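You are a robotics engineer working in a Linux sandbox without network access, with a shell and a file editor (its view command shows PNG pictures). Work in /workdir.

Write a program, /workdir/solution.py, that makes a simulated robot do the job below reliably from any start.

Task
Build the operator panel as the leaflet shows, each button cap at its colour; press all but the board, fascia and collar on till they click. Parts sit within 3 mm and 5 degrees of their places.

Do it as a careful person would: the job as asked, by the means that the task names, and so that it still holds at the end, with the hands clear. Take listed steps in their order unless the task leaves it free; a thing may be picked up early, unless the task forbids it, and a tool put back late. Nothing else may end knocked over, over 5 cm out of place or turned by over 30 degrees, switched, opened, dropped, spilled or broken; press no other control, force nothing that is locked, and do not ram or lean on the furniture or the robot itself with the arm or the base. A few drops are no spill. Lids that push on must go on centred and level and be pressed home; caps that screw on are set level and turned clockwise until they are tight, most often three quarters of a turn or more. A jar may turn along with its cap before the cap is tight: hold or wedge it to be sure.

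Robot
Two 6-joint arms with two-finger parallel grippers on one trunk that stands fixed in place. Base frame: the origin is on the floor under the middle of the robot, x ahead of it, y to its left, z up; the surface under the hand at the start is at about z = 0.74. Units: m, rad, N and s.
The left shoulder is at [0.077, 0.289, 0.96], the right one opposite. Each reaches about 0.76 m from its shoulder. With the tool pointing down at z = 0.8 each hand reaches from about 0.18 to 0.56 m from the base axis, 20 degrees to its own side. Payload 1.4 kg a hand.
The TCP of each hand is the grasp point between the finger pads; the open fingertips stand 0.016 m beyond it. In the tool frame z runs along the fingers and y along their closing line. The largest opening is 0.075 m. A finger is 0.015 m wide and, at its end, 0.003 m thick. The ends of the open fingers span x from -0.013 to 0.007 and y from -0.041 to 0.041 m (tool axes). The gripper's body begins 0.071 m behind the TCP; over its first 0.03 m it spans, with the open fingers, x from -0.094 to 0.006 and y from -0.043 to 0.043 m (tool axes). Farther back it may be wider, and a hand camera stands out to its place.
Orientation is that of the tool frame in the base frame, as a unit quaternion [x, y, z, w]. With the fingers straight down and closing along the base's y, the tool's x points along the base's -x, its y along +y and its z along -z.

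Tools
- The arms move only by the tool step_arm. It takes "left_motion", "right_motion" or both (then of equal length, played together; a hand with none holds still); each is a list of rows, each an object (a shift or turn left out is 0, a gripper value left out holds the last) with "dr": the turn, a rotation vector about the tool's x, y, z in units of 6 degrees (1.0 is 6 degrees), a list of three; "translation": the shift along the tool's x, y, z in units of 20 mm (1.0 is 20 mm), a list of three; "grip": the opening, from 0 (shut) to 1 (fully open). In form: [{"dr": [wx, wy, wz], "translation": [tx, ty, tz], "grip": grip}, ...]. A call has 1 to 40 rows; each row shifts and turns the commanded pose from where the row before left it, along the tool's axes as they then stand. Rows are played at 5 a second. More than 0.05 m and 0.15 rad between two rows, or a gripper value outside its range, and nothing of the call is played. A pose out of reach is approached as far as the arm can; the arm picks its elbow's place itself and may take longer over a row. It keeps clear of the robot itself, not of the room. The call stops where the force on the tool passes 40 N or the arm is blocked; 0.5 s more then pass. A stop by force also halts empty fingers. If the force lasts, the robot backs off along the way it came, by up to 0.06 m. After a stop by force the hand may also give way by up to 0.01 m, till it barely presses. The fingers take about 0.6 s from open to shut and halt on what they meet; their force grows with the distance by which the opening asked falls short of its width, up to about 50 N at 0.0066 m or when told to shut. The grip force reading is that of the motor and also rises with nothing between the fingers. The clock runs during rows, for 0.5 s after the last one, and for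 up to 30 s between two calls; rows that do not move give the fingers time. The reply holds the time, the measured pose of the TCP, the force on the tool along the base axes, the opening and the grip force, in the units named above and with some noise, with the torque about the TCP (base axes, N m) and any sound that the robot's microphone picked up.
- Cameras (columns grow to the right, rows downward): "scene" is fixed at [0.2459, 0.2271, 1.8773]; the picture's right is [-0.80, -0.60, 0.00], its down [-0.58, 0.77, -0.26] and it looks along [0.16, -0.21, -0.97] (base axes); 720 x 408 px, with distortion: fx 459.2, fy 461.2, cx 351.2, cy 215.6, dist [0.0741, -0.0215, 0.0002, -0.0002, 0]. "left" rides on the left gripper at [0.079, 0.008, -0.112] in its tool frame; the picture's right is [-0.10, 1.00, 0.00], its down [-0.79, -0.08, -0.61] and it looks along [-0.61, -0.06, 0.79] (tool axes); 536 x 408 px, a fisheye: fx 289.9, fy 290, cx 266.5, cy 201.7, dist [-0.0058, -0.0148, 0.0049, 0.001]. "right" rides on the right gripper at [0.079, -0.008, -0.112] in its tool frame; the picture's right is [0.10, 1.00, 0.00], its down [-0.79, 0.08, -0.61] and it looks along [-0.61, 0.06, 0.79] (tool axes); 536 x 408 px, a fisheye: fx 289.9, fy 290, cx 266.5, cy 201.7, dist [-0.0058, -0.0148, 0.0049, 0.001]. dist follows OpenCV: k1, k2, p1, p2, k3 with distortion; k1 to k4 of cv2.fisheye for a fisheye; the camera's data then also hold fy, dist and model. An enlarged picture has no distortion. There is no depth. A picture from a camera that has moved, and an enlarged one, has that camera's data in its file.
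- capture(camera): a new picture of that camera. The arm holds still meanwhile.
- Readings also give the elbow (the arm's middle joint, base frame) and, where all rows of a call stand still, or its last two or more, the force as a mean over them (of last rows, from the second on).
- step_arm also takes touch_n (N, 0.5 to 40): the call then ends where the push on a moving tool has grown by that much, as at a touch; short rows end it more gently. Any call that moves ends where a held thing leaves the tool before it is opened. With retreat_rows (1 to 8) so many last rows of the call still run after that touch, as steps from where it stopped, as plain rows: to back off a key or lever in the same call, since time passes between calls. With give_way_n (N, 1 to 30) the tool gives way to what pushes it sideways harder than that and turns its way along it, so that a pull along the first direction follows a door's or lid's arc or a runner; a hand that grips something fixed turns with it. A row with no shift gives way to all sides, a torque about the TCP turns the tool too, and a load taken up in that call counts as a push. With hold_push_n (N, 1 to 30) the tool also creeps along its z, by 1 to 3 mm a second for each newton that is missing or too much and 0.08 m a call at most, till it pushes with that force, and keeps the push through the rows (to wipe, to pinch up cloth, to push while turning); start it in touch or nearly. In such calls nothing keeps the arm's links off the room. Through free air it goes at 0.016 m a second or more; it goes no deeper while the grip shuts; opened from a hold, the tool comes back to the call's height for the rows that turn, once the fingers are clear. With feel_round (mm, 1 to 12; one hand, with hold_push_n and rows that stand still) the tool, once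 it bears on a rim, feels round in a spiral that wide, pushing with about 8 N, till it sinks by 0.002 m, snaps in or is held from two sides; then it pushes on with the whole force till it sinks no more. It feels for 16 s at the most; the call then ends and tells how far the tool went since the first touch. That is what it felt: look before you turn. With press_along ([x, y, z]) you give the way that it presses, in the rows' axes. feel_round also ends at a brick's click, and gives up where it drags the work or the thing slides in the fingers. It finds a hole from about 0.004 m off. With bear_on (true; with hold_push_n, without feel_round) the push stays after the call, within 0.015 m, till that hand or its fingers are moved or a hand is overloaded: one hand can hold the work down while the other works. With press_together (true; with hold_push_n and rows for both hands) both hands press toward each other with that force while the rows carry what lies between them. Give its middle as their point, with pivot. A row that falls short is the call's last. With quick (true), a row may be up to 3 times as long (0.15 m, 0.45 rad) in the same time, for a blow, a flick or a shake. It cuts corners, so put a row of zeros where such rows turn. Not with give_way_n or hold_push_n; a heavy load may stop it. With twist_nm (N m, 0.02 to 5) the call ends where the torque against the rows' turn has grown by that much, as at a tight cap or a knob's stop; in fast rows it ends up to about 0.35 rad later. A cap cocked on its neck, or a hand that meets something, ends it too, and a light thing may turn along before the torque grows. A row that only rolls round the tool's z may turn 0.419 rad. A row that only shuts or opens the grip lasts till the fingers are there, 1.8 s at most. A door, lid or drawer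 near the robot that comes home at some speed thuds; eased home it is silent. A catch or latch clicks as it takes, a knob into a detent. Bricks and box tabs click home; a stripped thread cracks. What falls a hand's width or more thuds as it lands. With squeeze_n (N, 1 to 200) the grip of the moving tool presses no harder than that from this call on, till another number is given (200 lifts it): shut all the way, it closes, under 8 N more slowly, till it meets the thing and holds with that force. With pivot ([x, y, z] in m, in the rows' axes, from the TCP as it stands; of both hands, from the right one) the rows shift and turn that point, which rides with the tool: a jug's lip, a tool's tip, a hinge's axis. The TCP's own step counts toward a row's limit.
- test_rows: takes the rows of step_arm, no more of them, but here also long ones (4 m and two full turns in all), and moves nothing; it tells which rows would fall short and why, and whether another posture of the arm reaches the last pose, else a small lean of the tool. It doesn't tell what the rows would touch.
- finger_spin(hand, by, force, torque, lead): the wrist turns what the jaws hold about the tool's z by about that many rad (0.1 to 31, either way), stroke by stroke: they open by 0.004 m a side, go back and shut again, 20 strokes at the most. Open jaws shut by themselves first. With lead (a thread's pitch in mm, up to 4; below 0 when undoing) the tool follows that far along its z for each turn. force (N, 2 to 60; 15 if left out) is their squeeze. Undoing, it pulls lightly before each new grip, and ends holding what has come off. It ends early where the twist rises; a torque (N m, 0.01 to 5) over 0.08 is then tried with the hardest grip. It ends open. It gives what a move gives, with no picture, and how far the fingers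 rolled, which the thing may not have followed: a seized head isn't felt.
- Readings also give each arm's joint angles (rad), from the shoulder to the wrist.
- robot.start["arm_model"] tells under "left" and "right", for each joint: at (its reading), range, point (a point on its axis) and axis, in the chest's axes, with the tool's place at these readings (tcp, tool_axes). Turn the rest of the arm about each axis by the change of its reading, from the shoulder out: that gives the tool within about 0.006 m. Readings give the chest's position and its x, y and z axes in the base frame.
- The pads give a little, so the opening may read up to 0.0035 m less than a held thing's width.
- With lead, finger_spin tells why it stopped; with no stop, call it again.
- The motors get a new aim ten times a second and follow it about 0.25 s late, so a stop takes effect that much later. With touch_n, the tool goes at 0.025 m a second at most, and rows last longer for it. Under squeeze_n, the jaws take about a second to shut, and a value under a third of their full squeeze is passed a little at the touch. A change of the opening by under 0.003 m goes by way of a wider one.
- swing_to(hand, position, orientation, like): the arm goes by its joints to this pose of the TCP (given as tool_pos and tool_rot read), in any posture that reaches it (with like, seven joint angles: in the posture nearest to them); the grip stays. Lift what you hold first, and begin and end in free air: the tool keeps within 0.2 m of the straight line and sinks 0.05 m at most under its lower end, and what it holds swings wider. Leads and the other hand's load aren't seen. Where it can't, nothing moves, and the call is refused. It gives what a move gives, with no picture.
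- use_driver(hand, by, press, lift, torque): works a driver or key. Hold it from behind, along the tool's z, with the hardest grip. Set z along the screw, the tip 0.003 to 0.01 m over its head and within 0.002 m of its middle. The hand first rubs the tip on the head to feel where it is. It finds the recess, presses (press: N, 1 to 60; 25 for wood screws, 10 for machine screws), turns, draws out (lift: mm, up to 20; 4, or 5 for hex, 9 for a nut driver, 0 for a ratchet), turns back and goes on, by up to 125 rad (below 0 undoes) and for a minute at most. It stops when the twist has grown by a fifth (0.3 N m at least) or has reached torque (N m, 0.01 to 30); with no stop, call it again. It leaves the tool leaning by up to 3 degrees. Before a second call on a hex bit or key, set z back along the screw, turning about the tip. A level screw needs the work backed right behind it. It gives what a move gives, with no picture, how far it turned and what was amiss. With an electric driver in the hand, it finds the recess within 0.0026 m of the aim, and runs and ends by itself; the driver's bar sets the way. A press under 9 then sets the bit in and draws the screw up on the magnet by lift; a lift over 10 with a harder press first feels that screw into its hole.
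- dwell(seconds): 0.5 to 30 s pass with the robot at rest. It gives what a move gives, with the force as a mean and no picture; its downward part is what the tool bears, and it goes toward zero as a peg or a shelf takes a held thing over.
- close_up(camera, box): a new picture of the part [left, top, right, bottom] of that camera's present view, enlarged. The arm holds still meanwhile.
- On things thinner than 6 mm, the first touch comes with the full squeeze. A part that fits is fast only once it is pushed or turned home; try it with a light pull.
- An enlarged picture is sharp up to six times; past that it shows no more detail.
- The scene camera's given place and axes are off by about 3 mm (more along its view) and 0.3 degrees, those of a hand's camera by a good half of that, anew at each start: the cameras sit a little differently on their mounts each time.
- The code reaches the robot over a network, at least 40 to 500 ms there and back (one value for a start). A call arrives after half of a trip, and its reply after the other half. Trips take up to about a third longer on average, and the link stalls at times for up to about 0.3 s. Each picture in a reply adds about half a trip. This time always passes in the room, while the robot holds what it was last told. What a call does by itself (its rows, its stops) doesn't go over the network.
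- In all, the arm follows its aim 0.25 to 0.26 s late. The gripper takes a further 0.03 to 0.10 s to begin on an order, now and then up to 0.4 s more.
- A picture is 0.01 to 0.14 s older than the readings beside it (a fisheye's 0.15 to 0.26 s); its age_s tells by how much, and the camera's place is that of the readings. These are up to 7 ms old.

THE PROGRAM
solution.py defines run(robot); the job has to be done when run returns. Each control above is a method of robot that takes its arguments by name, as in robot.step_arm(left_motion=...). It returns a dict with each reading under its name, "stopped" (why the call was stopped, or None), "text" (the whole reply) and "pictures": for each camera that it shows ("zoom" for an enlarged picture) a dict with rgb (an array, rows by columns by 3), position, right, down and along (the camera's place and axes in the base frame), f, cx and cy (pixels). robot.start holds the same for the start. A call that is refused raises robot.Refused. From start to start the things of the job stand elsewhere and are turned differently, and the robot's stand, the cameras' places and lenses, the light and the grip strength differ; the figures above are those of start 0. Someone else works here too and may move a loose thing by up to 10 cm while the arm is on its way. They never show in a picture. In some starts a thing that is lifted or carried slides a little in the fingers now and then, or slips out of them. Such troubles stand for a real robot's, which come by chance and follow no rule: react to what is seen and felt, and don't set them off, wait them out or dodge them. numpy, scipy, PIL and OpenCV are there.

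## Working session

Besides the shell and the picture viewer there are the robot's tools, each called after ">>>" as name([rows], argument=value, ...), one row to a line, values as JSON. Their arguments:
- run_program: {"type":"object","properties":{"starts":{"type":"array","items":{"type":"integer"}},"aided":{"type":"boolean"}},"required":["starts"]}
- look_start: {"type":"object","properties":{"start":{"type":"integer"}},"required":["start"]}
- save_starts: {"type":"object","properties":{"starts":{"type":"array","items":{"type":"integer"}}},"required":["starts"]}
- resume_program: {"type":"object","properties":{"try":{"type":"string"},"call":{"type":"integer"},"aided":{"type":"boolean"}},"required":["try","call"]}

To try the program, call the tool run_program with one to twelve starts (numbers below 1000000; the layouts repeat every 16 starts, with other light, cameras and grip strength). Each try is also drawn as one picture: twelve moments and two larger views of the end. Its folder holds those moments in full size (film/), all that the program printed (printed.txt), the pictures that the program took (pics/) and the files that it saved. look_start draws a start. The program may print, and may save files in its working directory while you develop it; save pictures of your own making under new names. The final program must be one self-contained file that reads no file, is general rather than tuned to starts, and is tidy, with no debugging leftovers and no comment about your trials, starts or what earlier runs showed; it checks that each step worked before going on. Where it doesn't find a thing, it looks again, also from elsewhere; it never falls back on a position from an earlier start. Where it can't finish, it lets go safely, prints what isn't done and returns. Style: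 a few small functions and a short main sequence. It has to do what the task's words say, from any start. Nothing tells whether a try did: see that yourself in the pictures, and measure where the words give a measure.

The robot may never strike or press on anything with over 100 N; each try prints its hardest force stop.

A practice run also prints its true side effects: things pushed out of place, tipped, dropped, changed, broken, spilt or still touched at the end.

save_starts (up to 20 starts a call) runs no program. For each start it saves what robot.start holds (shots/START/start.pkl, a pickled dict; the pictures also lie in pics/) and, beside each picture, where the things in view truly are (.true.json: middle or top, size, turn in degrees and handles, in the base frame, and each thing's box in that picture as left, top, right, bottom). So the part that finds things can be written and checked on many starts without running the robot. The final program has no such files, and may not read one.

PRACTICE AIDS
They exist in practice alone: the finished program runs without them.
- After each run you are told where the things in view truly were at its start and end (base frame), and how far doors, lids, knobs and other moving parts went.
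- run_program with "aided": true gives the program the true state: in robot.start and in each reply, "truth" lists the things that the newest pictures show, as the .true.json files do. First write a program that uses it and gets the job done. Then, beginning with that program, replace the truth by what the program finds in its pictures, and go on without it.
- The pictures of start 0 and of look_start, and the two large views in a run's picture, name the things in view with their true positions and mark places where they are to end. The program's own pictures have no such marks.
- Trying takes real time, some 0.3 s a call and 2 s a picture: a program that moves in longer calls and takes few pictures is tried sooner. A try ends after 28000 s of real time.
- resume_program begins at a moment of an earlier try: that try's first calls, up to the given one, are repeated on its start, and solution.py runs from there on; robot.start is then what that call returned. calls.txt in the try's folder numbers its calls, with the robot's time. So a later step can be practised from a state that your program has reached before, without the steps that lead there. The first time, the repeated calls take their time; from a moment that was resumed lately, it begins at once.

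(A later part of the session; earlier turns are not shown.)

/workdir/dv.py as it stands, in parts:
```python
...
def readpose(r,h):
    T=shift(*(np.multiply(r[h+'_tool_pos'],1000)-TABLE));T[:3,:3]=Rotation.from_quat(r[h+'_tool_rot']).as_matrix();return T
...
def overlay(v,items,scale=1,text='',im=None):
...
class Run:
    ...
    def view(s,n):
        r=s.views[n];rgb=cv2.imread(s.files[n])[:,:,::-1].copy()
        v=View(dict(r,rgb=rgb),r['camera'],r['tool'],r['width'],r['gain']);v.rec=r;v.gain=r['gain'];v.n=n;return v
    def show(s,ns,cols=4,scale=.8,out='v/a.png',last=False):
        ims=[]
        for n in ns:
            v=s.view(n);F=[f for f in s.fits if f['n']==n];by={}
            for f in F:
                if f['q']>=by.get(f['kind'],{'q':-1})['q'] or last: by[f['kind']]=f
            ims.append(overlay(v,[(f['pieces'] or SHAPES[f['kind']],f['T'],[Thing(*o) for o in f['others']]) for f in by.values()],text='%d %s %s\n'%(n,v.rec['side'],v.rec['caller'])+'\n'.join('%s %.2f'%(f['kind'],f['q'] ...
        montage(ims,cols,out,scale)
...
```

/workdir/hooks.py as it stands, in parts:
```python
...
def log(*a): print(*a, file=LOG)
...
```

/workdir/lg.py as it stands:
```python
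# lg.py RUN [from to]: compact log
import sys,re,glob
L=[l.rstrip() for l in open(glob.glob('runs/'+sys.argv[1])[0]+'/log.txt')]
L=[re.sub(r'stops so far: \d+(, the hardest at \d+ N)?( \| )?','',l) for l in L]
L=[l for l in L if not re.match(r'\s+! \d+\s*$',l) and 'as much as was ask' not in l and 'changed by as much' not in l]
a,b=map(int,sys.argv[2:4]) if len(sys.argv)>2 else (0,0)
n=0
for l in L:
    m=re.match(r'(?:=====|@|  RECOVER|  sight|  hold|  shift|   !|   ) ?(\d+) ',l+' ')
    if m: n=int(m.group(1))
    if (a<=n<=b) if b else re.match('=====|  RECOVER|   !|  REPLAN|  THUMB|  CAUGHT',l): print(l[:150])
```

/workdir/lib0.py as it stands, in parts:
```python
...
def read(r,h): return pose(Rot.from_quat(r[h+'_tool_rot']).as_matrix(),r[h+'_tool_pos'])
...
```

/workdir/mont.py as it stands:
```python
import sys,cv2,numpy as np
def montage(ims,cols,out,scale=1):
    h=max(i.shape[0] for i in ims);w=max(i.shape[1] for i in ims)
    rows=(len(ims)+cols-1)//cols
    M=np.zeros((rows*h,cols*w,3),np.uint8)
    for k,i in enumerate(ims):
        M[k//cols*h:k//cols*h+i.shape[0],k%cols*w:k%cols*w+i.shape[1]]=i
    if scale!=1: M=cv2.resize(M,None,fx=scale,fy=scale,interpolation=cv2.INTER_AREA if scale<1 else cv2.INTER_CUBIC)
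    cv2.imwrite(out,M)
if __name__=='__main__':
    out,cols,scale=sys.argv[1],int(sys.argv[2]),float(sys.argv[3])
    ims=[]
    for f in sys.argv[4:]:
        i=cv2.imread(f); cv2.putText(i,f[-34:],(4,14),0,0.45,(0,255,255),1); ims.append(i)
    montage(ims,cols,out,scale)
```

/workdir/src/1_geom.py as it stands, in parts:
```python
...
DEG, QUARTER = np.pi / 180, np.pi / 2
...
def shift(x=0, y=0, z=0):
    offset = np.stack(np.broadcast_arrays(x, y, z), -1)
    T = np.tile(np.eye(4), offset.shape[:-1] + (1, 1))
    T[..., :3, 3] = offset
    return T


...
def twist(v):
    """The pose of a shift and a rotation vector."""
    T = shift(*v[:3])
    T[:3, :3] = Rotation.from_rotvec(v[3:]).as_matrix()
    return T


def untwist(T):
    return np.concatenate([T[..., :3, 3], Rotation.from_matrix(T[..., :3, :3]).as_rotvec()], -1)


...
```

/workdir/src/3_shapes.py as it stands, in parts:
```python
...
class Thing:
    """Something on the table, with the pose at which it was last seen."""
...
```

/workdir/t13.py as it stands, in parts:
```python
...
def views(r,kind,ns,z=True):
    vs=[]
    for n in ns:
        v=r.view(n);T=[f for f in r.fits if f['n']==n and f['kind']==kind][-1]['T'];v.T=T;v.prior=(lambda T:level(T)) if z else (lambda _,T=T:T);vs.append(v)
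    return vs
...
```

```bash
cd /workdir && python lg.py 037_start112 360 402 | cut -c1-110; python lg.py 037_start112 600 617 | cut -c1-110; python - <<'E'
from dv import *
R=Run('037_start124')
for n,name,k,r in R.calls:
    if r.get('stopped') or 'force' in r['text'][:200] and 'stop' in r['text'][:200] and 'stops so far: 0' not in r['text'] and n<0: print(n,name,r['stopped'])
for n,name,k,r in R.calls:
    if 'hardest' in r['text']: print(n,name,r['text'][:900]);break
E
python lg.py 037_start117 | grep -n "mushroom"; python lg.py 037_start117 865 925 | cut -c1-110
```

```text
@360
===== 360 rivet r p35 w14 [ 660. -112.] -> [455. 156.] FINAL
  RECOVER 365 the rivet is not where it was
===== 369 rivet r p45 w14 [ 559. -170.] -> [346. 239.] aside tipped 1 -> p45 tilt 90
  sight 372 q0.88 st0.48 -0.4 -0.2 -0.6 0.0
    377 lower x5  : -1.4 -0.7 -1.8 Fz 0.0
  sight 379 q0.82 st0.33 -0.4 -0.3 -0.3 0.0
    382 lower x3  : -0.8 0.3 0.7 Fz 1.0
  picked w12.2 -0.2 -0.7 -0.1
  hold 387 q0.74 -0.3 -0.2 -0.0 -0.1 11.5 -0.0
    389 lower x1  : 1.1 -0.2 16.2 -0.6 0.1 -1.0 Fz 11.0
    390 lower x1  : 0.3 0.1 16.4 -0.5 0.4 -0.7 Fz 10.4
  CAUGHT 390
  hold 396 q0.78 -0.1 -0.1 0.1 0.0 1.0 0.1
    399 lower x2  : 0.0 1.4 20.5 0.1 -0.1 -0.8 Fz 9.3
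    400 lower x1  : -0.3 1.2 20.1 -0.1 0.1 -0.5 Fz 11.0
  CAUGHT 400
@600
===== 600 rivet r p40 w14 [648.  -4.] -> [452. 155.] FINAL
  sight 603 q0.96 st0.58 0.7 -1.8 -1.0 0.0
    609 lower x6  : -0.3 0.1 -1.8 Fz 0.2
  sight 611 q0.83 st0.46 0.2 0.6 -0.3 0.0
    612 lower x1  : -5.1 -2.3 -6.5 Fz -1.0
  picked w12.5 8.3 1.2 1.0
  hold 617 q1.00 -1.2 0.0 -0.5 -0.0 0.3 -0.0
  shift 617 q0.76 joint 0.75 1.2 -0.4 -0.2 refine 0.1 -0.3 -0.0
423 step_arm stopped in row 4 (left hand): the force on the tool passed its limit at 40 N (the readings are from after the stop); the commanded pose is now the measured one
423 step_arm t: 640.4
left_tool_pos: [0.5311, 0.2561, 0.8094]
left_tool_rot: [-0.006, 0.996, 0.005, 0.091]
left_wrist_force: [0.1, 0.5, 3.4]
left_wrist_torque: [0.02, 0.02, 0.01]
left_width: 0.0122
left_grasp_force: 50.2
left_joint angles: [0.093, 0.918, 0.0, 1.161, 0.883, 1.599, 0.103]
left_elbow: [0.2891, 0.2789, 1.1201]
right_tool_pos: [0.2545, -0.4982, 0.996]
right_tool_rot: [0.409, 0.912, -0.012, 0.038]
right_wrist_force: [0.6, -0.3, -0.2]
right_wrist_torque: [-0.02, 0.02, -0.03]
right_width: 0.0192
right_grasp_force: 0.0
right_joint angles: [-0.805, 0.117, 0.0, 1.628, 1.318, 1.566, 0.038]
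right_elbow: [0.0949, -0.336, 1.222]
left joints allow a turn about the tool's z of: [2.094, -1.92]
chest position: [0.0, -0.0, 0.96]
chest axes: [[1.0, 0.0, 0.0001], [0.0, 1.0, 0.0], [-0.0001, 0.0, 1.0]]
heard: snap
stops so far: 1, the hardest at 40 N
stopped in row 4 (left hand): the force on the tool passe
10:===== 339 mushroom r p45 w36 [ 654. -125.] -> [632. -36.] aside
32:  RECOVER 897 no mushroom can be brought to its place
33:  RECOVER 900 no mushroom can be brought to its place
34:  RECOVER 903 no mushroom can be brought to its place AFRESH
35:  RECOVER 915 no mushroom can be brought to its place
36:===== 918 mushroom r p45 w36 [634. -37.] -> [521. -22.] FINAL
@865
===== 865 collar r p25 w44 [ 312. -364.] -> [522. -19.] FINAL
  sight 869 q0.92 st0.70 -3.1 4.4 -1.1 0.0
    873 lower x4  : 0.4 -0.1 -0.4 Fz -0.2
  sight 875 q0.94 st0.62 0.1 0.8 -0.7 -0.0
    878 lower x3  : 0.5 0.1 0.1 Fz 1.1
  picked w42.5 -2.0 0.6 -0.0
  hold 883 q0.75 -0.3 -0.1 0.2 -0.0 0.0 0.0
  shift 883 q0.78 joint 0.71 0.6 -1.4 0.3 refine 0.0 0.4 0.1
    886 lower x2  : 0.5 1.3 21.8 0.0 -0.1 -0.3 Fz -0.2
    893 lower x7  : -0.1 0.5 -1.0 -0.1 0.2 0.0 Fz 4.2
  shift 897 q0.90 joint 0.61 0.2 0.0 0.2 refine -0.5 0.0 -0.0
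  inspect 897 q0.95 0.8 -0.2 -0.2 0.1 -0.1 -0.0
@897
  RECOVER 897 no mushroom can be brought to its place
  RECOVER 900 no mushroom can be brought to its place
  RECOVER 903 no mushroom can be brought to its place AFRESH
  RECOVER 915 no mushroom can be brought to its place
===== 918 mushroom r p45 w36 [634. -37.] -> [521. -22.] FINAL
  sight 921 q1.00 st0.44 1.1 -1.7 -2.3 -0.0
    925 lower x4  : -0.2 -0.5 0.7 Fz -1.3
```

```bash
cd /workdir && cat src/7_plan.py
```

```text
# ---------------------------------------------------------------- planning

# A grip: its middle (x, y), the height of the fingertips, the turn of the closing line from
# the part's y axis in degrees, the width between the fingers, and a cost.
GRIPS = {
    'board': [*[(x, -47, 27, 90, 34, 0) for x in (-56, -28, 0, 28, 56)],
              *[(*POST, 31, yaw, 15.4, 0.3) for yaw in range(0, 180, 30)],
              (-85, 12, 27, 0, 46.8, 0.3)],
    'fascia': [(-85, 22, 6, 90, 70, 0.2), *[(x, 57.5, 6, 0, 35, 0) for x in (-26, -12, 2)]],
    'screen': [(0, 0, 5, 0, 32, 0), (0, 0, 5, 90, 72, 2.5)],
    'relay': [(0, 0, low, yaw, width, low / 60) for low in (6, 10) for yaw, width in ((0, 18), (90, 22))],
    'rivet': [(0, 0, 19.3, 0, 14, 0)],
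    'window': [(0, 0, 9, 0, 48, 0)],
    'cap': [(0, 0, 5, 0, 18, 0)],
    'knob': [(0, 0, 5, 0, 22, 0)],
    'collar': [(0, 0, 2.8, 0, 44, 0)],
    'mushroom': [(0, 0, 9, 0, 36, 0)],
}
PITCHES = np.arange(-20, 61, 5) * DEG
PAD = shift(z=10)
PLAY = 7
TRANSFER = 1.5
GRID_ORIGIN, GRID_SIZE = np.array([0, -750]), np.array([1200, 1600])


def hand_points(gap):
    """Points on the hand's outside, about gap apart, and the finger that each moves with."""
    finger = []
    for z in np.arange(16, -62, -gap * 0.7):
        back = np.interp(-z, (-16, 0, 11, 23, 54), (-6, -18, -30, -44, -100))
        thick = np.interp(-z, (-16, 0, 11, 45, 66), (2.2, 5, 7.5, 20, 32))
        finger += [(x, y, z) for x in np.linspace(6, back, 2 + int((6 - back) / gap / (1 + (z < -20))))
                   for y in np.linspace(0, thick, 2 + int(thick / gap / 1.5))]
    palm = [(x, y, -56) for x in np.linspace(16, -114, 2 + int(80 / gap))
            for y in np.linspace(-52, 52, 2 + int(60 / gap))]
    wrist = [(x, y, z) for x, z in ((16, -100), (-114, -100), (-5, -200), (-83, -200)) for y in (-58, 0, 58)]
    camera = [(88 + 22 * np.cos(a), y, -120 + 22 * np.sin(a))
              for a in np.linspace(-0.6, 2.4, 2 + int(30 / gap)) for y in np.linspace(-26, 26, 2 + int(40 / gap))]
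    points = np.r_[finger, np.multiply(finger, (1, -1, 1)), palm, wrist, camera]
    sides = np.repeat([1, -1, 0], [len(finger), len(finger), len(points) - 2 * len(finger)])
    return points, np.outer(sides, (0, 0.5, 0))


FINE_HAND, COARSE_HAND = hand_points(6), hand_points(30)


def underside(thing, margin):
    """Points over the footprint of a thing and a margin round it."""
    hx, hy = thing.size[:2] / 2 + margin
    x, y = np.meshgrid(np.linspace(-hx, hx, 2 + int(hx / 5)), np.linspace(-hy, hy, 2 + int(hy / 5)))
    return np.c_[x.ravel(), y.ravel(), np.full(x.size, 0.5)]


class Relief:
    """The heights of what stands on the table, with the small loose parts kept apart.

    It also knows the tool poses at which something went wrong before.
    """

    def __init__(self, bench, things):
        self.failures = bench.failures
        self.small = [thing for thing in things if thing.loose and not thing.big]
        self.fixed, self.low = np.ones(GRID_SIZE, np.float32), np.zeros(GRID_SIZE, np.float32)
        self.owner = np.zeros(GRID_SIZE, np.int32)
        self.paint(self.fixed, bench.edge, 0, 0)
        solids = [apply(thing.pose, solid) for thing in things if thing not in self.small for solid in thing.solids]
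        for solid in sorted(solids, key=lambda solid: solid[:, 2].max()):
            self.paint(self.fixed, solid, solid[:, 2].max(), 1)
        for k, thing in enumerate(self.small):
            self.paint(self.low, thing.body(), thing.body()[:, 2].max() + 4, 4)
            self.paint(self.owner, thing.body(), 1 << k, 4)

    @staticmethod
    def paint(layer, points, value, margin):
        outline = cv2.convexHull((points[:, :2] - GRID_ORIGIN)[:, ::-1].round().astype(np.int32))
        cv2.fillConvexPoly(layer, outline, float(value))
        if margin:
            cv2.polylines(layer, [outline], True, float(value), 2 * margin)

    def clash(self, points):
        """For sets of points: whether they hit something fixed, and a bit for each small part hit."""
        i, j = np.moveaxis(np.clip(points[..., :2] - GRID_ORIGIN + 0.5, 0, GRID_SIZE - 1).astype(np.int32), -1, 0)
        z = points[..., 2]
        return (z < self.fixed[i, j]).any(-1), np.bitwise_or.reduce(self.owner[i, j] * (z < self.low[i, j]), -1)

    def cost(self, points):
        hit, bits = self.clash(points)
        return np.where(hit, np.inf, TRANSFER * np.bitwise_count(bits))

    def in_the_way(self, points):
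        bits = self.clash(points)[1]
        return [thing for k, thing in enumerate(self.small) if bits >> k & 1]


class Grasp:
    """Ways to hold a part: tool poses in the part's frame, openings to come with, and costs."""

    def __init__(self, tool, width, cost):
        self.tool, self.width, self.cost = tool, width, cost
        self.opening = np.minimum(width + PLAY, OPEN)

    def __getitem__(self, k):
        return Grasp(self.tool[k], self.width[k], self.cost[k])

    def hand(self, model=FINE_HAND):
        """Points on the hand as it comes to each grasp, in the tool's frame."""
        points, spread = model
        return points + spread * np.asarray(self.opening)[..., None, None]


def presses_of(thing):
    """Grips that set the fingertips on top of a part, on its frame if it has one."""
    spans = [(0, 0)] if thing.round else [(0, thing.size[1] - 9), (90, min(thing.size[0] - 9, 73))]
    return [(0, 0, thing.size[2] + 1, yaw, span - PLAY, 0) for yaw, span in spans]


def finger_reach(pitch):
    """How far the fingertips' lowest corner lies under the pads."""
    return 6 * abs(np.cos(pitch)) + 5.5 * abs(np.sin(pitch))


def tipping_grasps(thing):
    """Grasps from all round a toppled part that keep the fingers off the table, also a quarter turn on."""
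    pitch = np.arange(-180, 180, 5) * DEG
    foot = 17 if thing.kind == 'rivet' else 2.5
    z = np.where(np.cos(pitch) > 0, foot + finger_reach(pitch), thing.size[2] - 2.5 - finger_reach(pitch))
    x = -np.sign(np.sin(pitch)) * np.maximum(2.5 + finger_reach(pitch + QUARTER) - thing.size[0] / 2, 0)
    tool = shift(x, 0, z) @ turn('y', -pitch) @ DOWN @ inv(PAD)
    return Grasp(tool, np.full(len(pitch), thing.size[0]), np.zeros(len(pitch)))


def grasps_of(thing, grips=None):
    if thing.tipped:
        return tipping_grasps(thing)
    flips = (0, 180) if SYMMETRY.get(thing.kind) == 1 else (0,)
    x, y, low, yaw, width, cost, flip, pitch = np.array(
        [(*grip, flip, pitch) for grip in grips or GRIPS[thing.kind] for flip in flips for pitch in PITCHES]).T
    tool = shift(x, y, low + finger_reach(pitch)) @ turn('z', (yaw + flip) * DEG) @ turn('y', -pitch) @ DOWN @ inv(PAD)
    grasps = Grasp(tool, width, cost + 0.7 * (pitch - 0.2) ** 2 + 2 * np.maximum(-pitch, 0))
    points = apply(tool, grasps.hand())[:, :, None]
    return grasps[~((points > thing.boxes[:, 0]) & (points < thing.boxes[:, 1])).all(-1).any((1, 2))]


def turns_of(thing, count=24):
    """The turns that leave a part as it was."""
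    count = 2 if thing.tipped else SYMMETRY.get(thing.kind, count)
    return turn('z', np.arange(count) * 2 * np.pi / count)


def hand_costs(arm, relief, tools, hands, fine):
    """The cost of the room that the hand needs at some poses; a fine check includes the way up from there."""
    points = apply(tools, hands)
    costs = relief.cost(points)
    near = tools[:, 0, 3] < 360
    for lift in (0, 45) if fine else (0,):
        costs[near] += np.where(arm.calibration.clearance(shift(z=lift) @ tools[near], hands[near]) > 0, 0, np.inf)
    if fine:
        costs += np.where(arm.calibration.joints(shift(z=45) @ tools)[1] > 0, 0, np.inf)
        for way in ((3, 0, 0), (-3, 0, 0), (0, 3, 0), (0, -3, 0)):
            costs += 0.25 * (relief.cost(points + way) > 0)
    return costs


def reach_costs(arm, relief, poses, grasps, fine):
    """The cost of having the hand in each grasp (last axis) at each pose of the part."""
    tools = poses[..., None, :, :] @ grasps.tool
    q, room = arm.calibration.joints(tools)
    costs = np.where(room > 0.03, 2 * np.maximum(0.35 - room, 0) + 0.15 * (q[..., 4:] ** 2).sum(-1), np.inf)
    for failure in relief.failures:
        costs += np.exp(-(((tools - failure) / (0.3, 0.3, 0.3, 25)) ** 2).sum((-1, -2)))
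    index = np.nonzero(np.isfinite(costs))
    for first in range(0, len(index[0]), 2000):
        part = tuple(axis[first:first + 2000] for axis in index)
        hands = grasps[part[-1]].hand(FINE_HAND if fine else COARSE_HAND)
        costs[part] += hand_costs(arm, relief, tools[part], hands, fine)
    return costs


def resting_places(bench, relief, thing, quarters, keep_free=(), racked=True):
    """Poses, tipped by some quarter turns, in which a part can be set down away from some points; and their costs.

    An upright rivet stands on its tip, so it is better off in the rack.
    """
    yaws = np.arange(0, 1 if thing.round and not thing.tipped else 360 / SYMMETRY.get(thing.kind, 1), 20) * DEG
    if racked and thing.kind == 'rivet' and not quarters:
        x, yaw = (a.ravel() for a in np.meshgrid(RACK_XS, yaws))
        poses = bench.one('rack').pose @ shift(x, 0, 2.5) @ turn('z', yaw)
        return poses, relief.cost(apply(poses, ring(0, 0, 20, 5)))
    x, y, yaw = (a.ravel() for a in np.meshgrid(np.arange(200, 680, 24), np.arange(-420, 540, 24), yaws))
    poses = shift(x, y) @ turn('z', yaw)
    poses = poses[np.isfinite(relief.cost(apply(poses, ring(0, 0, 0.5, *thing.size[:2] / 2 + 8))))]
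    if len(keep_free):
        poses = poses[KDTree(keep_free[:, :2]).query(poses[:, :2, 3])[0] > norm(thing.size[:2]) / 2 + 15]
    costs = relief.cost(apply(poses, underside(thing, 8 if thing.big else 30 if thing.tipped else 16)))
    costs += norm(poses[:, :2, 3] - bench.one('housing').pose[:2, 3], axis=1) / 1000
    keep = np.argsort(costs, kind='stable')[:min(np.isfinite(costs).sum(), 4000)]
    keep = np.random.default_rng(0).permutation(keep)[:2000 if thing.big else 700]
    return poses[keep] @ thing.rest(quarters), costs[keep]


class Transfer:
    """One arm takes a part in some grasp to a pose; room is the space that takes.

    The grasp is meant for the part as it lies after a turn about its own axis.
    """

    def __init__(self, arm, thing, grasp, turn_first, end, final, relief):
        self.arm, self.thing, self.grasp, self.end, self.final = arm, thing, grasp, end, final
        self.turn, self.start = turn_first, thing.pose @ turn_first
        points = np.vstack([*apply(np.array([self.start, end]) @ grasp.tool, grasp.hand()),
                            apply(end, underside(thing, 8))])
        self.room, self.blockers = points[points[:, 2] < 35], relief.in_the_way(points)


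def costs_at(arms, relief, thing, grasps, poses, fine=True):
    """The costs of having a part at some poses, by its turn, the arm and the grasp (last axes)."""
    turned = poses[..., None, :, :] @ turns_of(thing, 24 if fine else 12)
    return np.stack([reach_costs(arm, relief, turned, grasps, fine) for arm in arms], -2)


def pick_costs(arms, relief, thing, grasps):
    """The turns at which a part can be taken up, and their costs by turn, arm and grasp.

    At a pinch, a small box is taken askew, and the closing fingers square it.
    """
    skews, extra = np.zeros(1), np.zeros(1)
    if thing.tipped == 2:
        skews, extra = np.arange(0, 180, 15), np.zeros(12)
    elif thing.kind in ('relay', 'screen', 'window'):
        skews, extra = np.array([0, -12, 12]), np.array([0, 2.5, 2.5])
    skews = turn('z', skews * DEG)
    costs = costs_at(arms, relief, thing, grasps, thing.pose @ skews) + extra[:, None, None, None]
    return (skews[:, None] @ turns_of(thing)).reshape(-1, 4, 4), np.concatenate(costs)


def cheapest_way(start, end, stops, stop_costs, grasp_costs):
    """The cost of the best chain of transfers, its first arm and grasp, and its stops.

    start, end and each of stops hold the costs of being there by arm and grasp.
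    Without an end, the first stop is the goal.
    """
    values, onwards = [np.full(start.shape, np.inf) if end is None else end], []
    for _ in range(1 if end is None else 3):
        further = 0 if end is None else TRANSFER + (stops + grasp_costs + values[-1]).min((1, 2))
        onwards.append(stop_costs + further)
        values.append(np.minimum(values[0], (stops + onwards[-1][:, None, None]).min(0, initial=np.inf)))
    total = start + grasp_costs + values.pop()
    first = way = np.unravel_index(total.argmin(), total.shape)
    chain = []
    while onwards and (stops[:, *way] + onwards[-1]).min(initial=np.inf) < values[0][way]:
        chain.append((stops[:, *way] + onwards.pop()).argmin())
        way = np.unravel_index((stops[chain[-1]] + grasp_costs + values[len(onwards)]).argmin(), total.shape)
    return total.min(), first, chain


def plan(bench, arms, thing, goals, keep_free=(), hold=None):
    """The cost of bringing a part to one of some goals, or out of the way, and the first transfer.

    Stops on the way are first judged roughly, and exactly once they are part of the best chain.
    """
    relief = Relief(bench, bench.others(thing))
    grasps, turns = hold.grasp() if hold else grasps_of(thing), turns_of(thing)
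    costs = partial(costs_at, arms, relief, thing, grasps)
    starts, here = (turns, np.zeros((1, 1, 1))) if hold else pick_costs(arms, relief, thing, grasps)
    there = None if goals is None else costs(goals) + abs(wrap(4 * tilt(goals)))[:, None, None, None]
    ends = here.min(0), None if goals is None else there.min((0, 1))
    cost, way, chain = cheapest_way(*ends, here[:0], np.zeros(0), grasps.cost)
    if cost > TRANSFER + 0.5 and np.isfinite(here).any():
        places, place_costs = resting_places(bench, relief, thing, thing.tipped, keep_free, not hold)
        stops = np.concatenate([costs(some, False).min(1) for some in np.array_split(places, 1 + len(places) // 100)])
        exact = {}
        while True:
            cost, way, chain = cheapest_way(*ends, stops, place_costs, grasps.cost)
            if cost == np.inf or exact.keys() >= set(chain):
                break
            for n in chain:
                exact[n] = costs(places[n])
                stops[n] = exact[n].min(0)
    if cost == np.inf:
        return cost, None
    poses, there = (places[chain[0]], exact[chain[0]]) if chain else (goals[:, None], there)
    end = (poses @ turns).reshape(-1, 4, 4)[there[..., *way].argmin()]
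    return cost, Transfer(arms[way[0]], thing, grasps[way[1]], starts[here[:, *way].argmin()], end, not chain, relief)


def plan_righting(bench, arms, thing):
    """The next transfer toward turning a toppled part a quarter turn back.

    On the table it may be let go somewhat short of that, as it settles by itself.
    """
    goals, costs = resting_places(bench, Relief(bench, bench.others(thing)), thing, thing.tipped - 1)
    goals = goals[costs < costs.min(initial=np.inf) + TRANSFER][:200]
    if thing.kind != 'rivet' or thing.tipped == 2:
        goals = np.concatenate([goals @ shift(*thing.middle) @ turn('y', lean * DEG) @ shift(*-thing.middle)
                                for lean in (-20, -10, 10, 20)])
        goals = shift(z=1.5 - apply(goals, thing.points)[..., 2].min(1)) @ goals
    _, move = plan(bench, arms, thing, goals) if len(goals) else (np.inf, None)
    if not move:
        raise Trouble(f'the {thing} cannot be stood up again')
    move.final = False
    return move
```

```bash
cd /workdir && python - <<'E'
from dv import *
R=Run('037_start112')
for n,name,k,r in R.calls:
    if 386<=n<=391 or 607<=n<=614:
        print(n,name,len(k.get('right_motion',[])),np.array(r.get('right_tool_pos',[0]))*1000,r.get('right_wrist_force'),np.array(r.get('right_joint angles',[0])),[l for l in r['text'].split('\n') if 'short' in l or 'reach' in l or 'asked' in l][:1])
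        if n==612: print(np.array([x.get('translation',[0,0,0]) for x in k['right_motion']])*20)
R.show([387,396,603,611],cols=4,scale=.72)
E
cat src/2_kin.py
```

```text
386 dwell 0 [342.8 264.7 805. ] [-0.1, 0.9, 0.4] [ 1.02  1.14  0.    0.94  0.34  1.09 -0.56] []
387 close_up 0 [0] None [0] []
388 step_arm 4 [341.3 263.  788.6] [1.0, -0.3, 4.6] [ 0.98  1.1   0.    1.22 -0.07  0.98 -0.46] []
389 step_arm 3 [341.1 262.8 788.8] [-1.7, -2.7, 11.0] [ 0.98  1.09  0.    1.24 -0.09  0.98 -0.46] []
390 step_arm 3 [340.3 263.  789. ] [-3.6, -4.6, 10.4] [ 0.98  1.09  0.    1.24 -0.09  0.97 -0.46] []
391 step_arm 3 [339.5 262.1 792. ] [0.3, 0.4, 4.9] [ 0.98  1.08  0.    1.25 -0.1   0.95 -0.47] []
607 step_arm 3 [638.9   2.1 808.3] [-1.2, -0.1, -0.4] [0.48 1.24 0.   0.69 0.45 1.59 0.03] []
608 step_arm 2 [639.2   3.1 807.6] [0.3, -0.2, 0.1] [0.48 1.24 0.   0.69 0.44 1.59 0.03] []
609 step_arm 3 [638.6   3.2 799. ] [-0.2, 0.7, 0.2] [0.49 1.26 0.   0.7  0.43 1.59 0.03] []
610 dwell 0 [638.6   3.1 798.9] [0.1, 1.0, 0.4] [0.49 1.26 0.   0.7  0.43 1.59 0.03] []
611 close_up 0 [0] None [0] []
612 step_arm 3 [633.5   0.7 779.7] [0.0, 0.3, -1.0] [0.49 1.26 0.   0.76 0.38 1.59 0.03] []
[[2.66 0.11 1.71]
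 [2.67 0.11 1.71]
 [0.   0.   0.  ]]
613 step_arm 4 [633.7   0.6 780.1] [1.6, 1.0, -0.2] [0.48 1.26 0.   0.76 0.38 1.59 0.03] []
614 step_arm 5 [633.5   1.3 809.8] [-0.2, 0.1, -1.3] [0.49 1.22 0.   0.73 0.45 1.59 0.03] []


# ---------------------------------------------------------------- arm kinematics

BASES = {'left': (60, 300, 220), 'right': (60, -300, 220)}
UPPER, FORE, KINK = 264, np.hypot(245, 60), np.arctan2(60, 245)
WRIST = shift(-44, 0, -166.3)
LOW = np.array([-2.2, -1.536, KINK + 0.15, -1.536, -1.536, -2.059])
HIGH = np.array([2.2, 2.059, 3.054, 1.536, 1.536, 2.059])
BENDING = np.array([0, -0.49, 1, -0.51, 0, 0])
STIFFNESS = np.array([80, 80, 80, 10, 10, 10]) * 1000


def forward(q):
    """The tool pose, from the arm's base, for joint angles."""
    a, b, c, d, e, f = np.moveaxis(q, -1, 0)
    return (turn('z', a) @ shift(20) @ turn('y', b) @ shift(z=UPPER) @ turn('y', c - np.pi / 2)
            @ shift(245, 0, 60) @ turn('y', d - np.pi / 2) @ shift(z=-74) @ turn('x', e)
            @ turn('z', f) @ DOWN @ inv(WRIST))


def inverse(T):
    """Joint angles for a tool pose; out of reach, the elbow's angle is past its limit."""
    x, y, z = np.moveaxis((T @ WRIST)[..., :3, 3], -1, 0)
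    a = np.arctan2(y, x)
    M = turn('z', -a) @ T @ DOWN
    lean = np.arctan2(M[..., 0, 2], M[..., 2, 2])
    r, z = np.hypot(x, y) - 20 + 74 * np.sin(lean), z + 74 * np.cos(lean)
    cosine = (r * r + z * z - UPPER ** 2 - FORE ** 2) / (2 * UPPER * FORE)
    bend = np.arccos(np.clip(cosine, -1, 1)) - np.maximum(cosine - 1, 0) * 10
    b = np.arctan2(r, z) - np.arctan2(FORE * np.sin(bend), UPPER + FORE * np.cos(bend))
    return np.stack([a, b, bend + KINK, lean + np.pi - b - bend - KINK,
                     -np.arcsin(np.clip(M[..., 1, 2], -1, 1)),
                     np.arctan2(M[..., 1, 0], M[..., 1, 1])], -1)


def weight_torques(q):
    """What the arm's weight puts on each joint, up to a factor."""
    _, b, c, d, e, _ = np.moveaxis(q, -1, 0)
    hand = np.sin(b + c + d) * np.cos(e)
    fore = 0.392 * np.sin(b + c) - 0.096 * np.cos(b + c) + 0.12 * hand
    return np.stack([0 * b, 0.58 * np.sin(b) + fore, fore, hand,
                     -np.cos(b + c + d) * np.sin(e), 0 * b], -1)


class Calibration:
    """Links the readings of an arm to where its tool truly is.

    The terms are joint offsets, sag per joint, the pose of the base and that of the tool.
    """
    SPREAD = np.array([0.05] * 6 + [0.04] * 6 + [30, 30, 10, 0.015, 0.015, 0.07]
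                      + [1, 1, 1.5, 0.006, 0.006, 0.006])

    def __init__(self, side):
        self.base = shift(*BASES[side])
        self.terms = np.zeros(len(self.SPREAD))
        self.sights = []

    def parts(self, terms):
        return terms[:6], terms[6:12], self.base @ twist(terms[12:18]), twist(terms[18:])

    def true_pose(self, reading, terms=None):
        offset, sag, base, tool = self.parts(self.terms if terms is None else terms)
        q = inverse(inv(self.base) @ reading)
        return base @ forward(q + offset + sag * weight_torques(q)) @ tool

    def joints(self, T):
        """The joint readings at which the tool is truly at T, and the room to the arm's limits."""
        offset, sag, base, tool = self.parts(self.terms)
        q = true = inverse(inv(base) @ T @ inv(tool))
        for _ in range(3):
            q = true - offset - sag * weight_torques(q)
        room = np.minimum(q - LOW, HIGH - q)
        room[..., 2] = np.minimum(room[..., 2], true[..., 2] - LOW[2]) - 0.05
        return q, room.min(-1)

    def clearance(self, T, points):
        """How far points of the tool's frame stay from the robot's beam and the foot of the arm.

        The robot judges that by its readings, so these count as well as the true pose.
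        """
        offset, _, base, _ = self.parts(self.terms)
        gaps = []
        for pose, margin in ((turn('z', -offset[0]) @ inv(base) @ T, -3), (forward(self.joints(T)[0]), 4)):
            x, y, z = np.moveaxis(apply(pose, points), -1, 0)
            beam = np.max([x - 96, z + 110, y * np.sign(self.base[1, 3]) - 127], 0)
            foot = np.hypot(x, y) - np.interp(z, (-90, 0), (40, 62))
            gaps.append(np.minimum(beam, foot).min(-1) - margin)
        return np.minimum(*gaps)

    def command(self, T, force=0, point=(0, 0, 0)):
        """The command that holds the tool at T while a point of its frame presses down.

        The joints are springs, so each is led by the torque that the force needs of it.
        """
        q = self.joints(T)[0]
        q = np.clip(q + np.maximum(LOW[2] - q[..., 2:3], 0) * BENDING, LOW, HIGH)
        ahead, behind = (apply(forward(q[..., None, :] + np.eye(6) * step), [point])[..., 0, 2]
                         for step in (1e-4, -1e-4))
        return self.base @ forward(q - np.asarray(force)[..., None] * (ahead - behind) / 2e-4 / STIFFNESS)

    def learn(self, reading, seen, landmark, covariance):
        """Refits the terms after a landmark of known pose was seen from the tool."""
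        floor = np.diag(np.square([0.3, 0.3, 0.3, 0.002, 0.002, 0.002]))
        whiten = np.linalg.cholesky(inv(covariance + floor)).T
        self.sights.append((reading, seen, inv(landmark), whiten))
        readings, seens, homes, whitens = map(np.array, zip(*self.sights))

        def misfit(scaled):
            error = untwist(homes @ self.true_pose(readings, scaled * self.SPREAD) @ seens)
            error = (whitens @ error[..., None])[..., 0]
            return np.r_[(error / (1 + (error ** 2).sum(1, keepdims=True) / 16) ** 0.3).ravel(), scaled]

        self.terms = least_squares(misfit, self.terms / self.SPREAD, max_nfev=30).x * self.SPREAD
```

View /workdir/v/a.png

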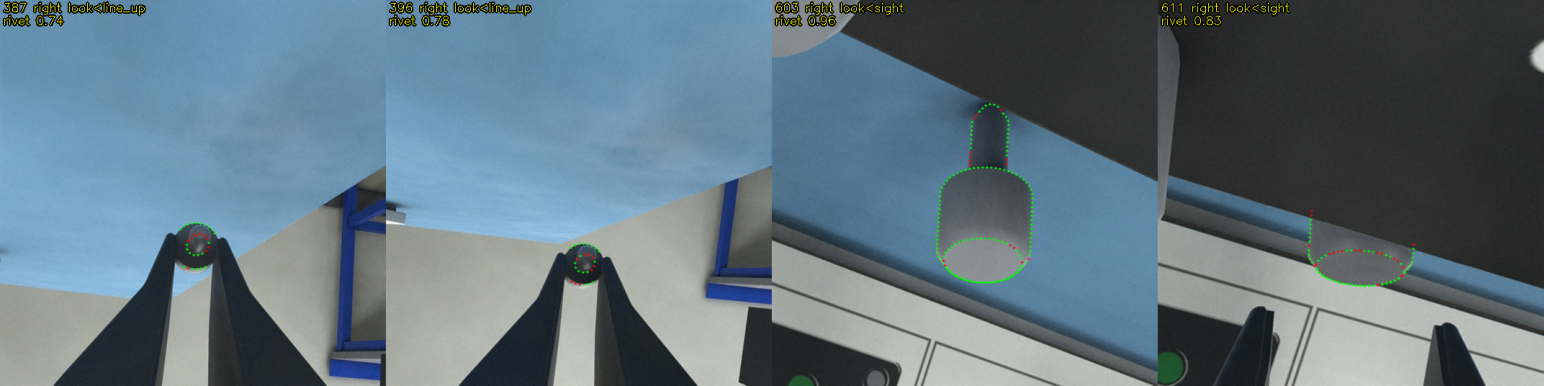

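```bash
cd /workdir && python - <<'E'
from dv import *
R=Run('037_start112');cmd=None
for n,name,k,r in R.calls:
    if 'right_tool_pos' not in r: continue
    T=readpose(r,'right')
    if cmd is None: cmd=T
    d=np.zeros(3)
    if name=='step_arm' and 'right_motion' in k:
        c0=cmd
        for x in k['right_motion']:
            cmd=cmd@shift(*np.multiply(x.get('translation',[0,0,0]),20))@twist(np.r_[0,0,0,np.multiply(x.get('dr',[0,0,0]),6*DEG)])
        d=prev[:3,:3]@(inv(c0)@cmd)[:3,3]
        if 600<=n<=616: print(n,len(k['right_motion']),'asked',d,'moved',(T-prev)[:3,3],np.array(r['right_joint angles']),r['right_wrist_force'],r['t'],r['text'].split('\n')[-1][:150])
    elif 600<=n<=616: print(n,name,(T-prev)[:3,3],r['t'])
    prev=T
print(R.views[611]['reading'][:3,3],[readpose(r,'right')[:3,3] for n,_,_,r in R.calls if n==610])
E
python - <<'E'
import re,glob,numpy as np
X=[]
for d in sorted(glob.glob('/workdir/runs/02[68]*/log.txt')+glob.glob('/workdir/runs/03[0367]*/log.txt')):
    L=open(d).read().split('\n')
    for i,l in enumerate(L):
        if l.startswith('  picked'):
            p=l.split();X.append((float(p[2]),float(p[3]),d[14:-8],L[i-1].strip()))
A=np.array([x[:2] for x in X]);print(len(A),A.std(0),np.percentile(np.hypot(*A.T),[50,90,99]))
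for x in X:
    if np.hypot(*x[:2])>3.3: print(x)
E
```

```text
600 6 asked [ 0.04 -0.39 40.08] moved [-2.  -1.1 28.6] [ 0.43  0.77  0.    1.44  0.18  1.51 -0.07] [0.1, 0.0, 0.2] 907.0 chest axes: [[1.0, 0.0, 0.0], [0.0, 1.0, 0.0], [0.0, 0.0, 1.0]]
601 16 asked [ 67.39  55.91 -23.13] moved [ 68.6  55.8 -17.1] [0.48 1.21 0.   0.68 0.48 1.58 0.02] [0.3, 0.8, 1.2] 910.9 chest axes: [[1.0, 0.0, 0.0], [0.0, 1.0, 0.0], [0.0, 0.0, 1.0]]
602 dwell [ 0.  -0.1 -0.1] 912.0
604 3 asked [-2.03  2.22 -6.83] moved [-2.5  1.6 -8.3] [0.49 1.21 0.   0.71 0.45 1.59 0.03] [-0.2, -0.1, -0.7] 913.4 chest axes: [[1.0, 0.0, 0.0], [0.0, 1.0, 0.0], [0.0, 0.0, 1.0]]
605 3 asked [ 1.23  0.74 -6.21] moved [2.6 2.2 0.6] [0.49 1.22 0.   0.7  0.45 1.59 0.03] [-0.9, -1.2, 0.2] 914.6 chest axes: [[1.0, 0.0, 0.0], [0.0, 1.0, 0.0], [0.0, 0.0, 1.0]]
606 3 asked [-1.37 -1.46 -6.56] moved [-1.4  0.3 -3.9] [0.49 1.23 0.   0.69 0.46 1.59 0.04] [-1.1, -0.1, -0.5] 915.8 chest axes: [[1.0, 0.0, 0.0], [0.0, 1.0, 0.0], [0.0, 0.0, 1.0]]
607 3 asked [ 0.04 -1.74 -5.15] moved [ 0.1 -2.6 -7.9] [0.48 1.24 0.   0.69 0.45 1.59 0.03] [-1.2, -0.1, -0.4] 917.0 chest axes: [[1.0, 0.0, 0.0], [0.0, 1.0, 0.0], [0.0, 0.0, 1.0]]
608 2 asked [-0.05  0.94 -3.69] moved [ 0.3  1.  -0.7] [0.48 1.24 0.   0.69 0.44 1.59 0.03] [0.3, -0.2, 0.1] 918.0 chest axes: [[1.0, 0.0, 0.0], [0.0, 1.0, 0.0], [0.0, 0.0, 1.0]]
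609 3 asked [-0.34 -0.02 -6.74] moved [-0.6  0.1 -8.6] [0.49 1.26 0.   0.7  0.43 1.59 0.03] [-0.2, 0.7, 0.2] 919.1 chest axes: [[1.0, 0.0, 0.0], [0.0, 1.0, 0.0], [0.0, 0.0, 1.0]]
610 dwell [ 0.  -0.1 -0.1] 920.2
612 3 asked [-1.49 -0.44 -6.14] moved [ -5.1  -2.4 -19.2] [0.49 1.26 0.   0.76 0.38 1.59 0.03] [0.0, 0.3, -1.0] 921.6 chest axes: [[1.0, 0.0, 0.0], [0.0, 1.0, 0.0], [0.0, 0.0, 1.0]]
613 4 asked [-0. -0. -0.] moved [ 0.2 -0.1  0.4] [0.48 1.26 0.   0.76 0.38 1.59 0.03] [1.6, 1.0, -0.2] 923.2 chest axes: [[1.0, 0.0, 0.0], [0.0, 1.0, 0.0], [0.0, 0.0, 1.0]]
614 5 asked [-0.04 -0.33 30.02] moved [-0.2  0.7 29.7] [0.49 1.22 0.   0.73 0.45 1.59 0.03] [-0.2, 0.1, -1.3] 924.8 chest axes: [[1.0, 0.0, 0.0], [0.0, 1.0, 0.0], [0.0, 0.0, 1.0]]
615 17 asked [-193.45  160.23   42.71] moved [-193.8  161.3   50.3] [0.9  0.87 0.   1.2  0.31 1.63 0.07] [1.8, 1.4, 0.1] 928.8 chest axes: [[1.0, 0.0, 0.0], [0.0, 1.0, 0.0], [0.0, 0.0, 1.0]]
616 dwell [ 0.2 -0.1 -0.3] 929.9
[640.03   3.16  58.83] [array([638.6,   3.1,  58.9])]
615 [1.23630833 0.96549809] [1.16619038 2.37021762 4.35641741]
(1.6, 3.3, '026_start32', '591 lower x4  : -0.4 0.7 -3.0 Fz 0.5')
(3.4, 2.8, '026_start45', '364 lower x4  : -2.6 0.0 -4.7 Fz 0.9')
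(5.4, 0.9, '028_start38', '148 lower x3  : -2.7 0.8 -4.3 Fz 0.0')
(1.9, 3.3, '030_start106', '152 lower x7  : -0.8 -0.6 -3.0 Fz 0.4')
(2.0, 2.7, '030_start107', '383 lower x3  : -0.5 -1.3 -2.8 Fz 0.2')
(3.8, 3.6, '030_start110', '300 lower x4  : -3.2 -0.4 -4.4 Fz -0.5')
(0.4, 3.5, '033_start99', '149 lower x6  : -1.7 -0.7 -3.5 Fz 0.1')
(6.1, 5.4, '033_start99', '237 lower x3  : -3.9 0.5 -7.9 Fz 0.5')
(3.1, 2.4, '036_start104', '326 lower x5  : -1.9 2.1 -2.7 Fz -1.1')
(3.2, 2.5, '036_start98', '467 lower x5  : 0.5 0.9 -2.6 Fz -1.3')
(4.4, 0.8, '036_start98', '610 lower x4  : -1.1 -2.7 -3.8 Fz -0.3')
(3.0, 1.9, '037_start112', '148 lower x4  : -1.5 0.2 -3.4 Fz 0.5')
(3.8, 1.2, '037_start112', '310 lower x4  : -1.6 -0.6 -1.9 Fz 0.3')
(8.3, 1.2, '037_start112', '612 lower x1  : -5.1 -2.3 -6.5 Fz -1.0')
(3.0, 2.1, '037_start112', '906 lower x3  : -2.8 0.1 -3.1 Fz -0.5')
(-3.8, 0.2, '037_start122', '564 lower x3  : 2.8 2.2 1.3 Fz 0.6')
(3.9, 0.7, '037_start122', '616 lower x3  : -2.6 0.3 -2.5 Fz 0.0')
(-3.5, -1.0, '037_start124', '492 lower x3  : 1.7 -1.5 1.6 Fz 0.7')
(3.1, 3.4, '037_start127', '555 lower x3  : -0.3 1.4 -2.4 Fz 0.4')
```

```bash
cd /workdir && python - <<'E'
from dv import *
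ims=[]
r=Run('037_start124')
for n in (725,736,748):
    v=r.view(n);F=[f for f in r.fits if f['n']==n];print(n,[(f['kind'],round(f['q'],2),tw if 0 else untwist(inv(f['k'].get('prior',f['T0']))@f['T'])*[1,1,1,57,57,57]) for f in F])
    f=[f for f in F if f['kind'] is None][0]
    ims.append(overlay(v,[(f['pieces'],f['T'],[Thing(*o) for o in f['others']])],text=str(n)))
montage(ims,3,'v/a.png',.98)
E
grep "shift\|=====" runs/037_start124/log.txt | tail -28 | cut -c1-80
```

```text
725 [('mushroom', np.float64(0.95), array([ 0.11,  0.03, -0.06, -0.09,  0.7 , -0.  ])), (None, np.float64(0.64), array([-4.98,  1.83,  1.66,  0.01,  0.24,  0.23])), ('board', np.float64(0.83), array([-0.42, -0.18, -0.01, -0.  ,  0.  ,  0.  ]))]
736 [('mushroom', np.float64(0.94), array([ 0.06,  0.02, -0.04, -0.08,  0.05,  0.01])), (None, np.float64(0.66), array([-1.32,  1.58,  2.09,  0.03,  0.26,  0.04])), ('board', np.float64(0.93), array([-0.45,  0.03,  0.04,  0.  , -0.  ,  0.  ]))]
748 [('mushroom', np.float64(0.86), array([ 0.17, -0.08, -0.05,  0.1 , -0.43, -0.01])), (None, np.float64(0.5), array([ 0.79,  0.33,  2.74,  0.07,  0.11, -0.57])), ('board', 0, array([ 0.,  0.,  0., -0., -0., -0.]))]
  shift 416 q0.91 joint 0.72 0.8 -0.5 0.4 refine 0.0 0.0 -0.0
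===== 425 window l p5 w48 [395. 335.] -> [507. 144.] FINAL
  shift 442 q0.80 joint 0.83 -0.5 -1.3 -0.4 refine -0.0 0.0 0.0
===== 454 green cap l p10 w18 [430. -43.] -> [437. 199.] FINAL
  shift 472 q0.92 joint 0.56 -0.1 2.5 0.0 refine -0.4 0.7 0.0
===== 480 white cap l p10 w18 [318.  -7.] -> [439. 145.] FINAL
  shift 497 q0.98 joint 0.65 -0.7 0.6 0.3 refine -0.7 0.8 0.0
===== 504 green cap r p10 w18 [ 415. -185.] -> [440.  61.] FINAL
  shift 523 q0.76 joint 0.54 1.5 4.8 2.5 refine -0.4 0.4 0.1
===== 531 yellow cap r p20 w18 [ 399. -303.] -> [441.  94.] FINAL
  shift 548 q0.98 joint 0.55 -3.5 -2.7 0.3 refine -0.7 0.1 0.0
===== 555 orange cap r p20 w18 [ 333. -204.] -> [438. 119.] FINAL
  shift 573 q0.93 joint 0.55 1.1 1.2 2.0 refine -0.8 -0.4 -0.1
===== 581 blue cap r p30 w18 [ 565. -360.] -> [439. 176.] FINAL
  shift 598 q1.00 joint 0.48 0.8 1.2 0.7 refine -0.5 -0.1 0.1
  shift 611 q0.93 joint 0.48 -0.9 0.2 0.5 refine -0.4 -0.1 0.1
===== 619 knob l p10 w22 [370.  -6.] -> [478. 222.] FINAL
  shift 638 q0.92 joint 0.63 -2.8 -5.1 0.3 refine -0.4 0.1 -0.0
===== 647 knob l p10 w22 [322. -65.] -> [516. 217.] FINAL
  shift 665 q0.85 joint 0.57 -0.4 0.3 0.3 refine -1.0 0.4 -0.1
===== 673 collar l p10 w44 [ 310. -133.] -> [505.  56.] FINAL
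  shift 691 q0.00 joint 0.82 0.9 0.3 0.3 refine 0.0 0.0 0.0
  shift 707 q0.90 joint 0.70 -0.7 -0.2 1.5 refine -0.4 -0.0 0.0
===== 707 mushroom r p20 w36 [ 339. -379.] -> [505.  56.] FINAL
  shift 725 q0.83 joint 0.64 1.9 5.3 1.3 refine -0.2 0.4 -0.0
  shift 736 q0.93 joint 0.66 1.6 1.6 1.8 refine 0.0 0.5 0.0
===== 765 mushroom l p15 w36 [512. -36.] -> [505.  57.] FINAL
  shift 783 q0.95 joint 0.69 0.2 0.4 1.4 refine 0.0 0.1 0.0
```

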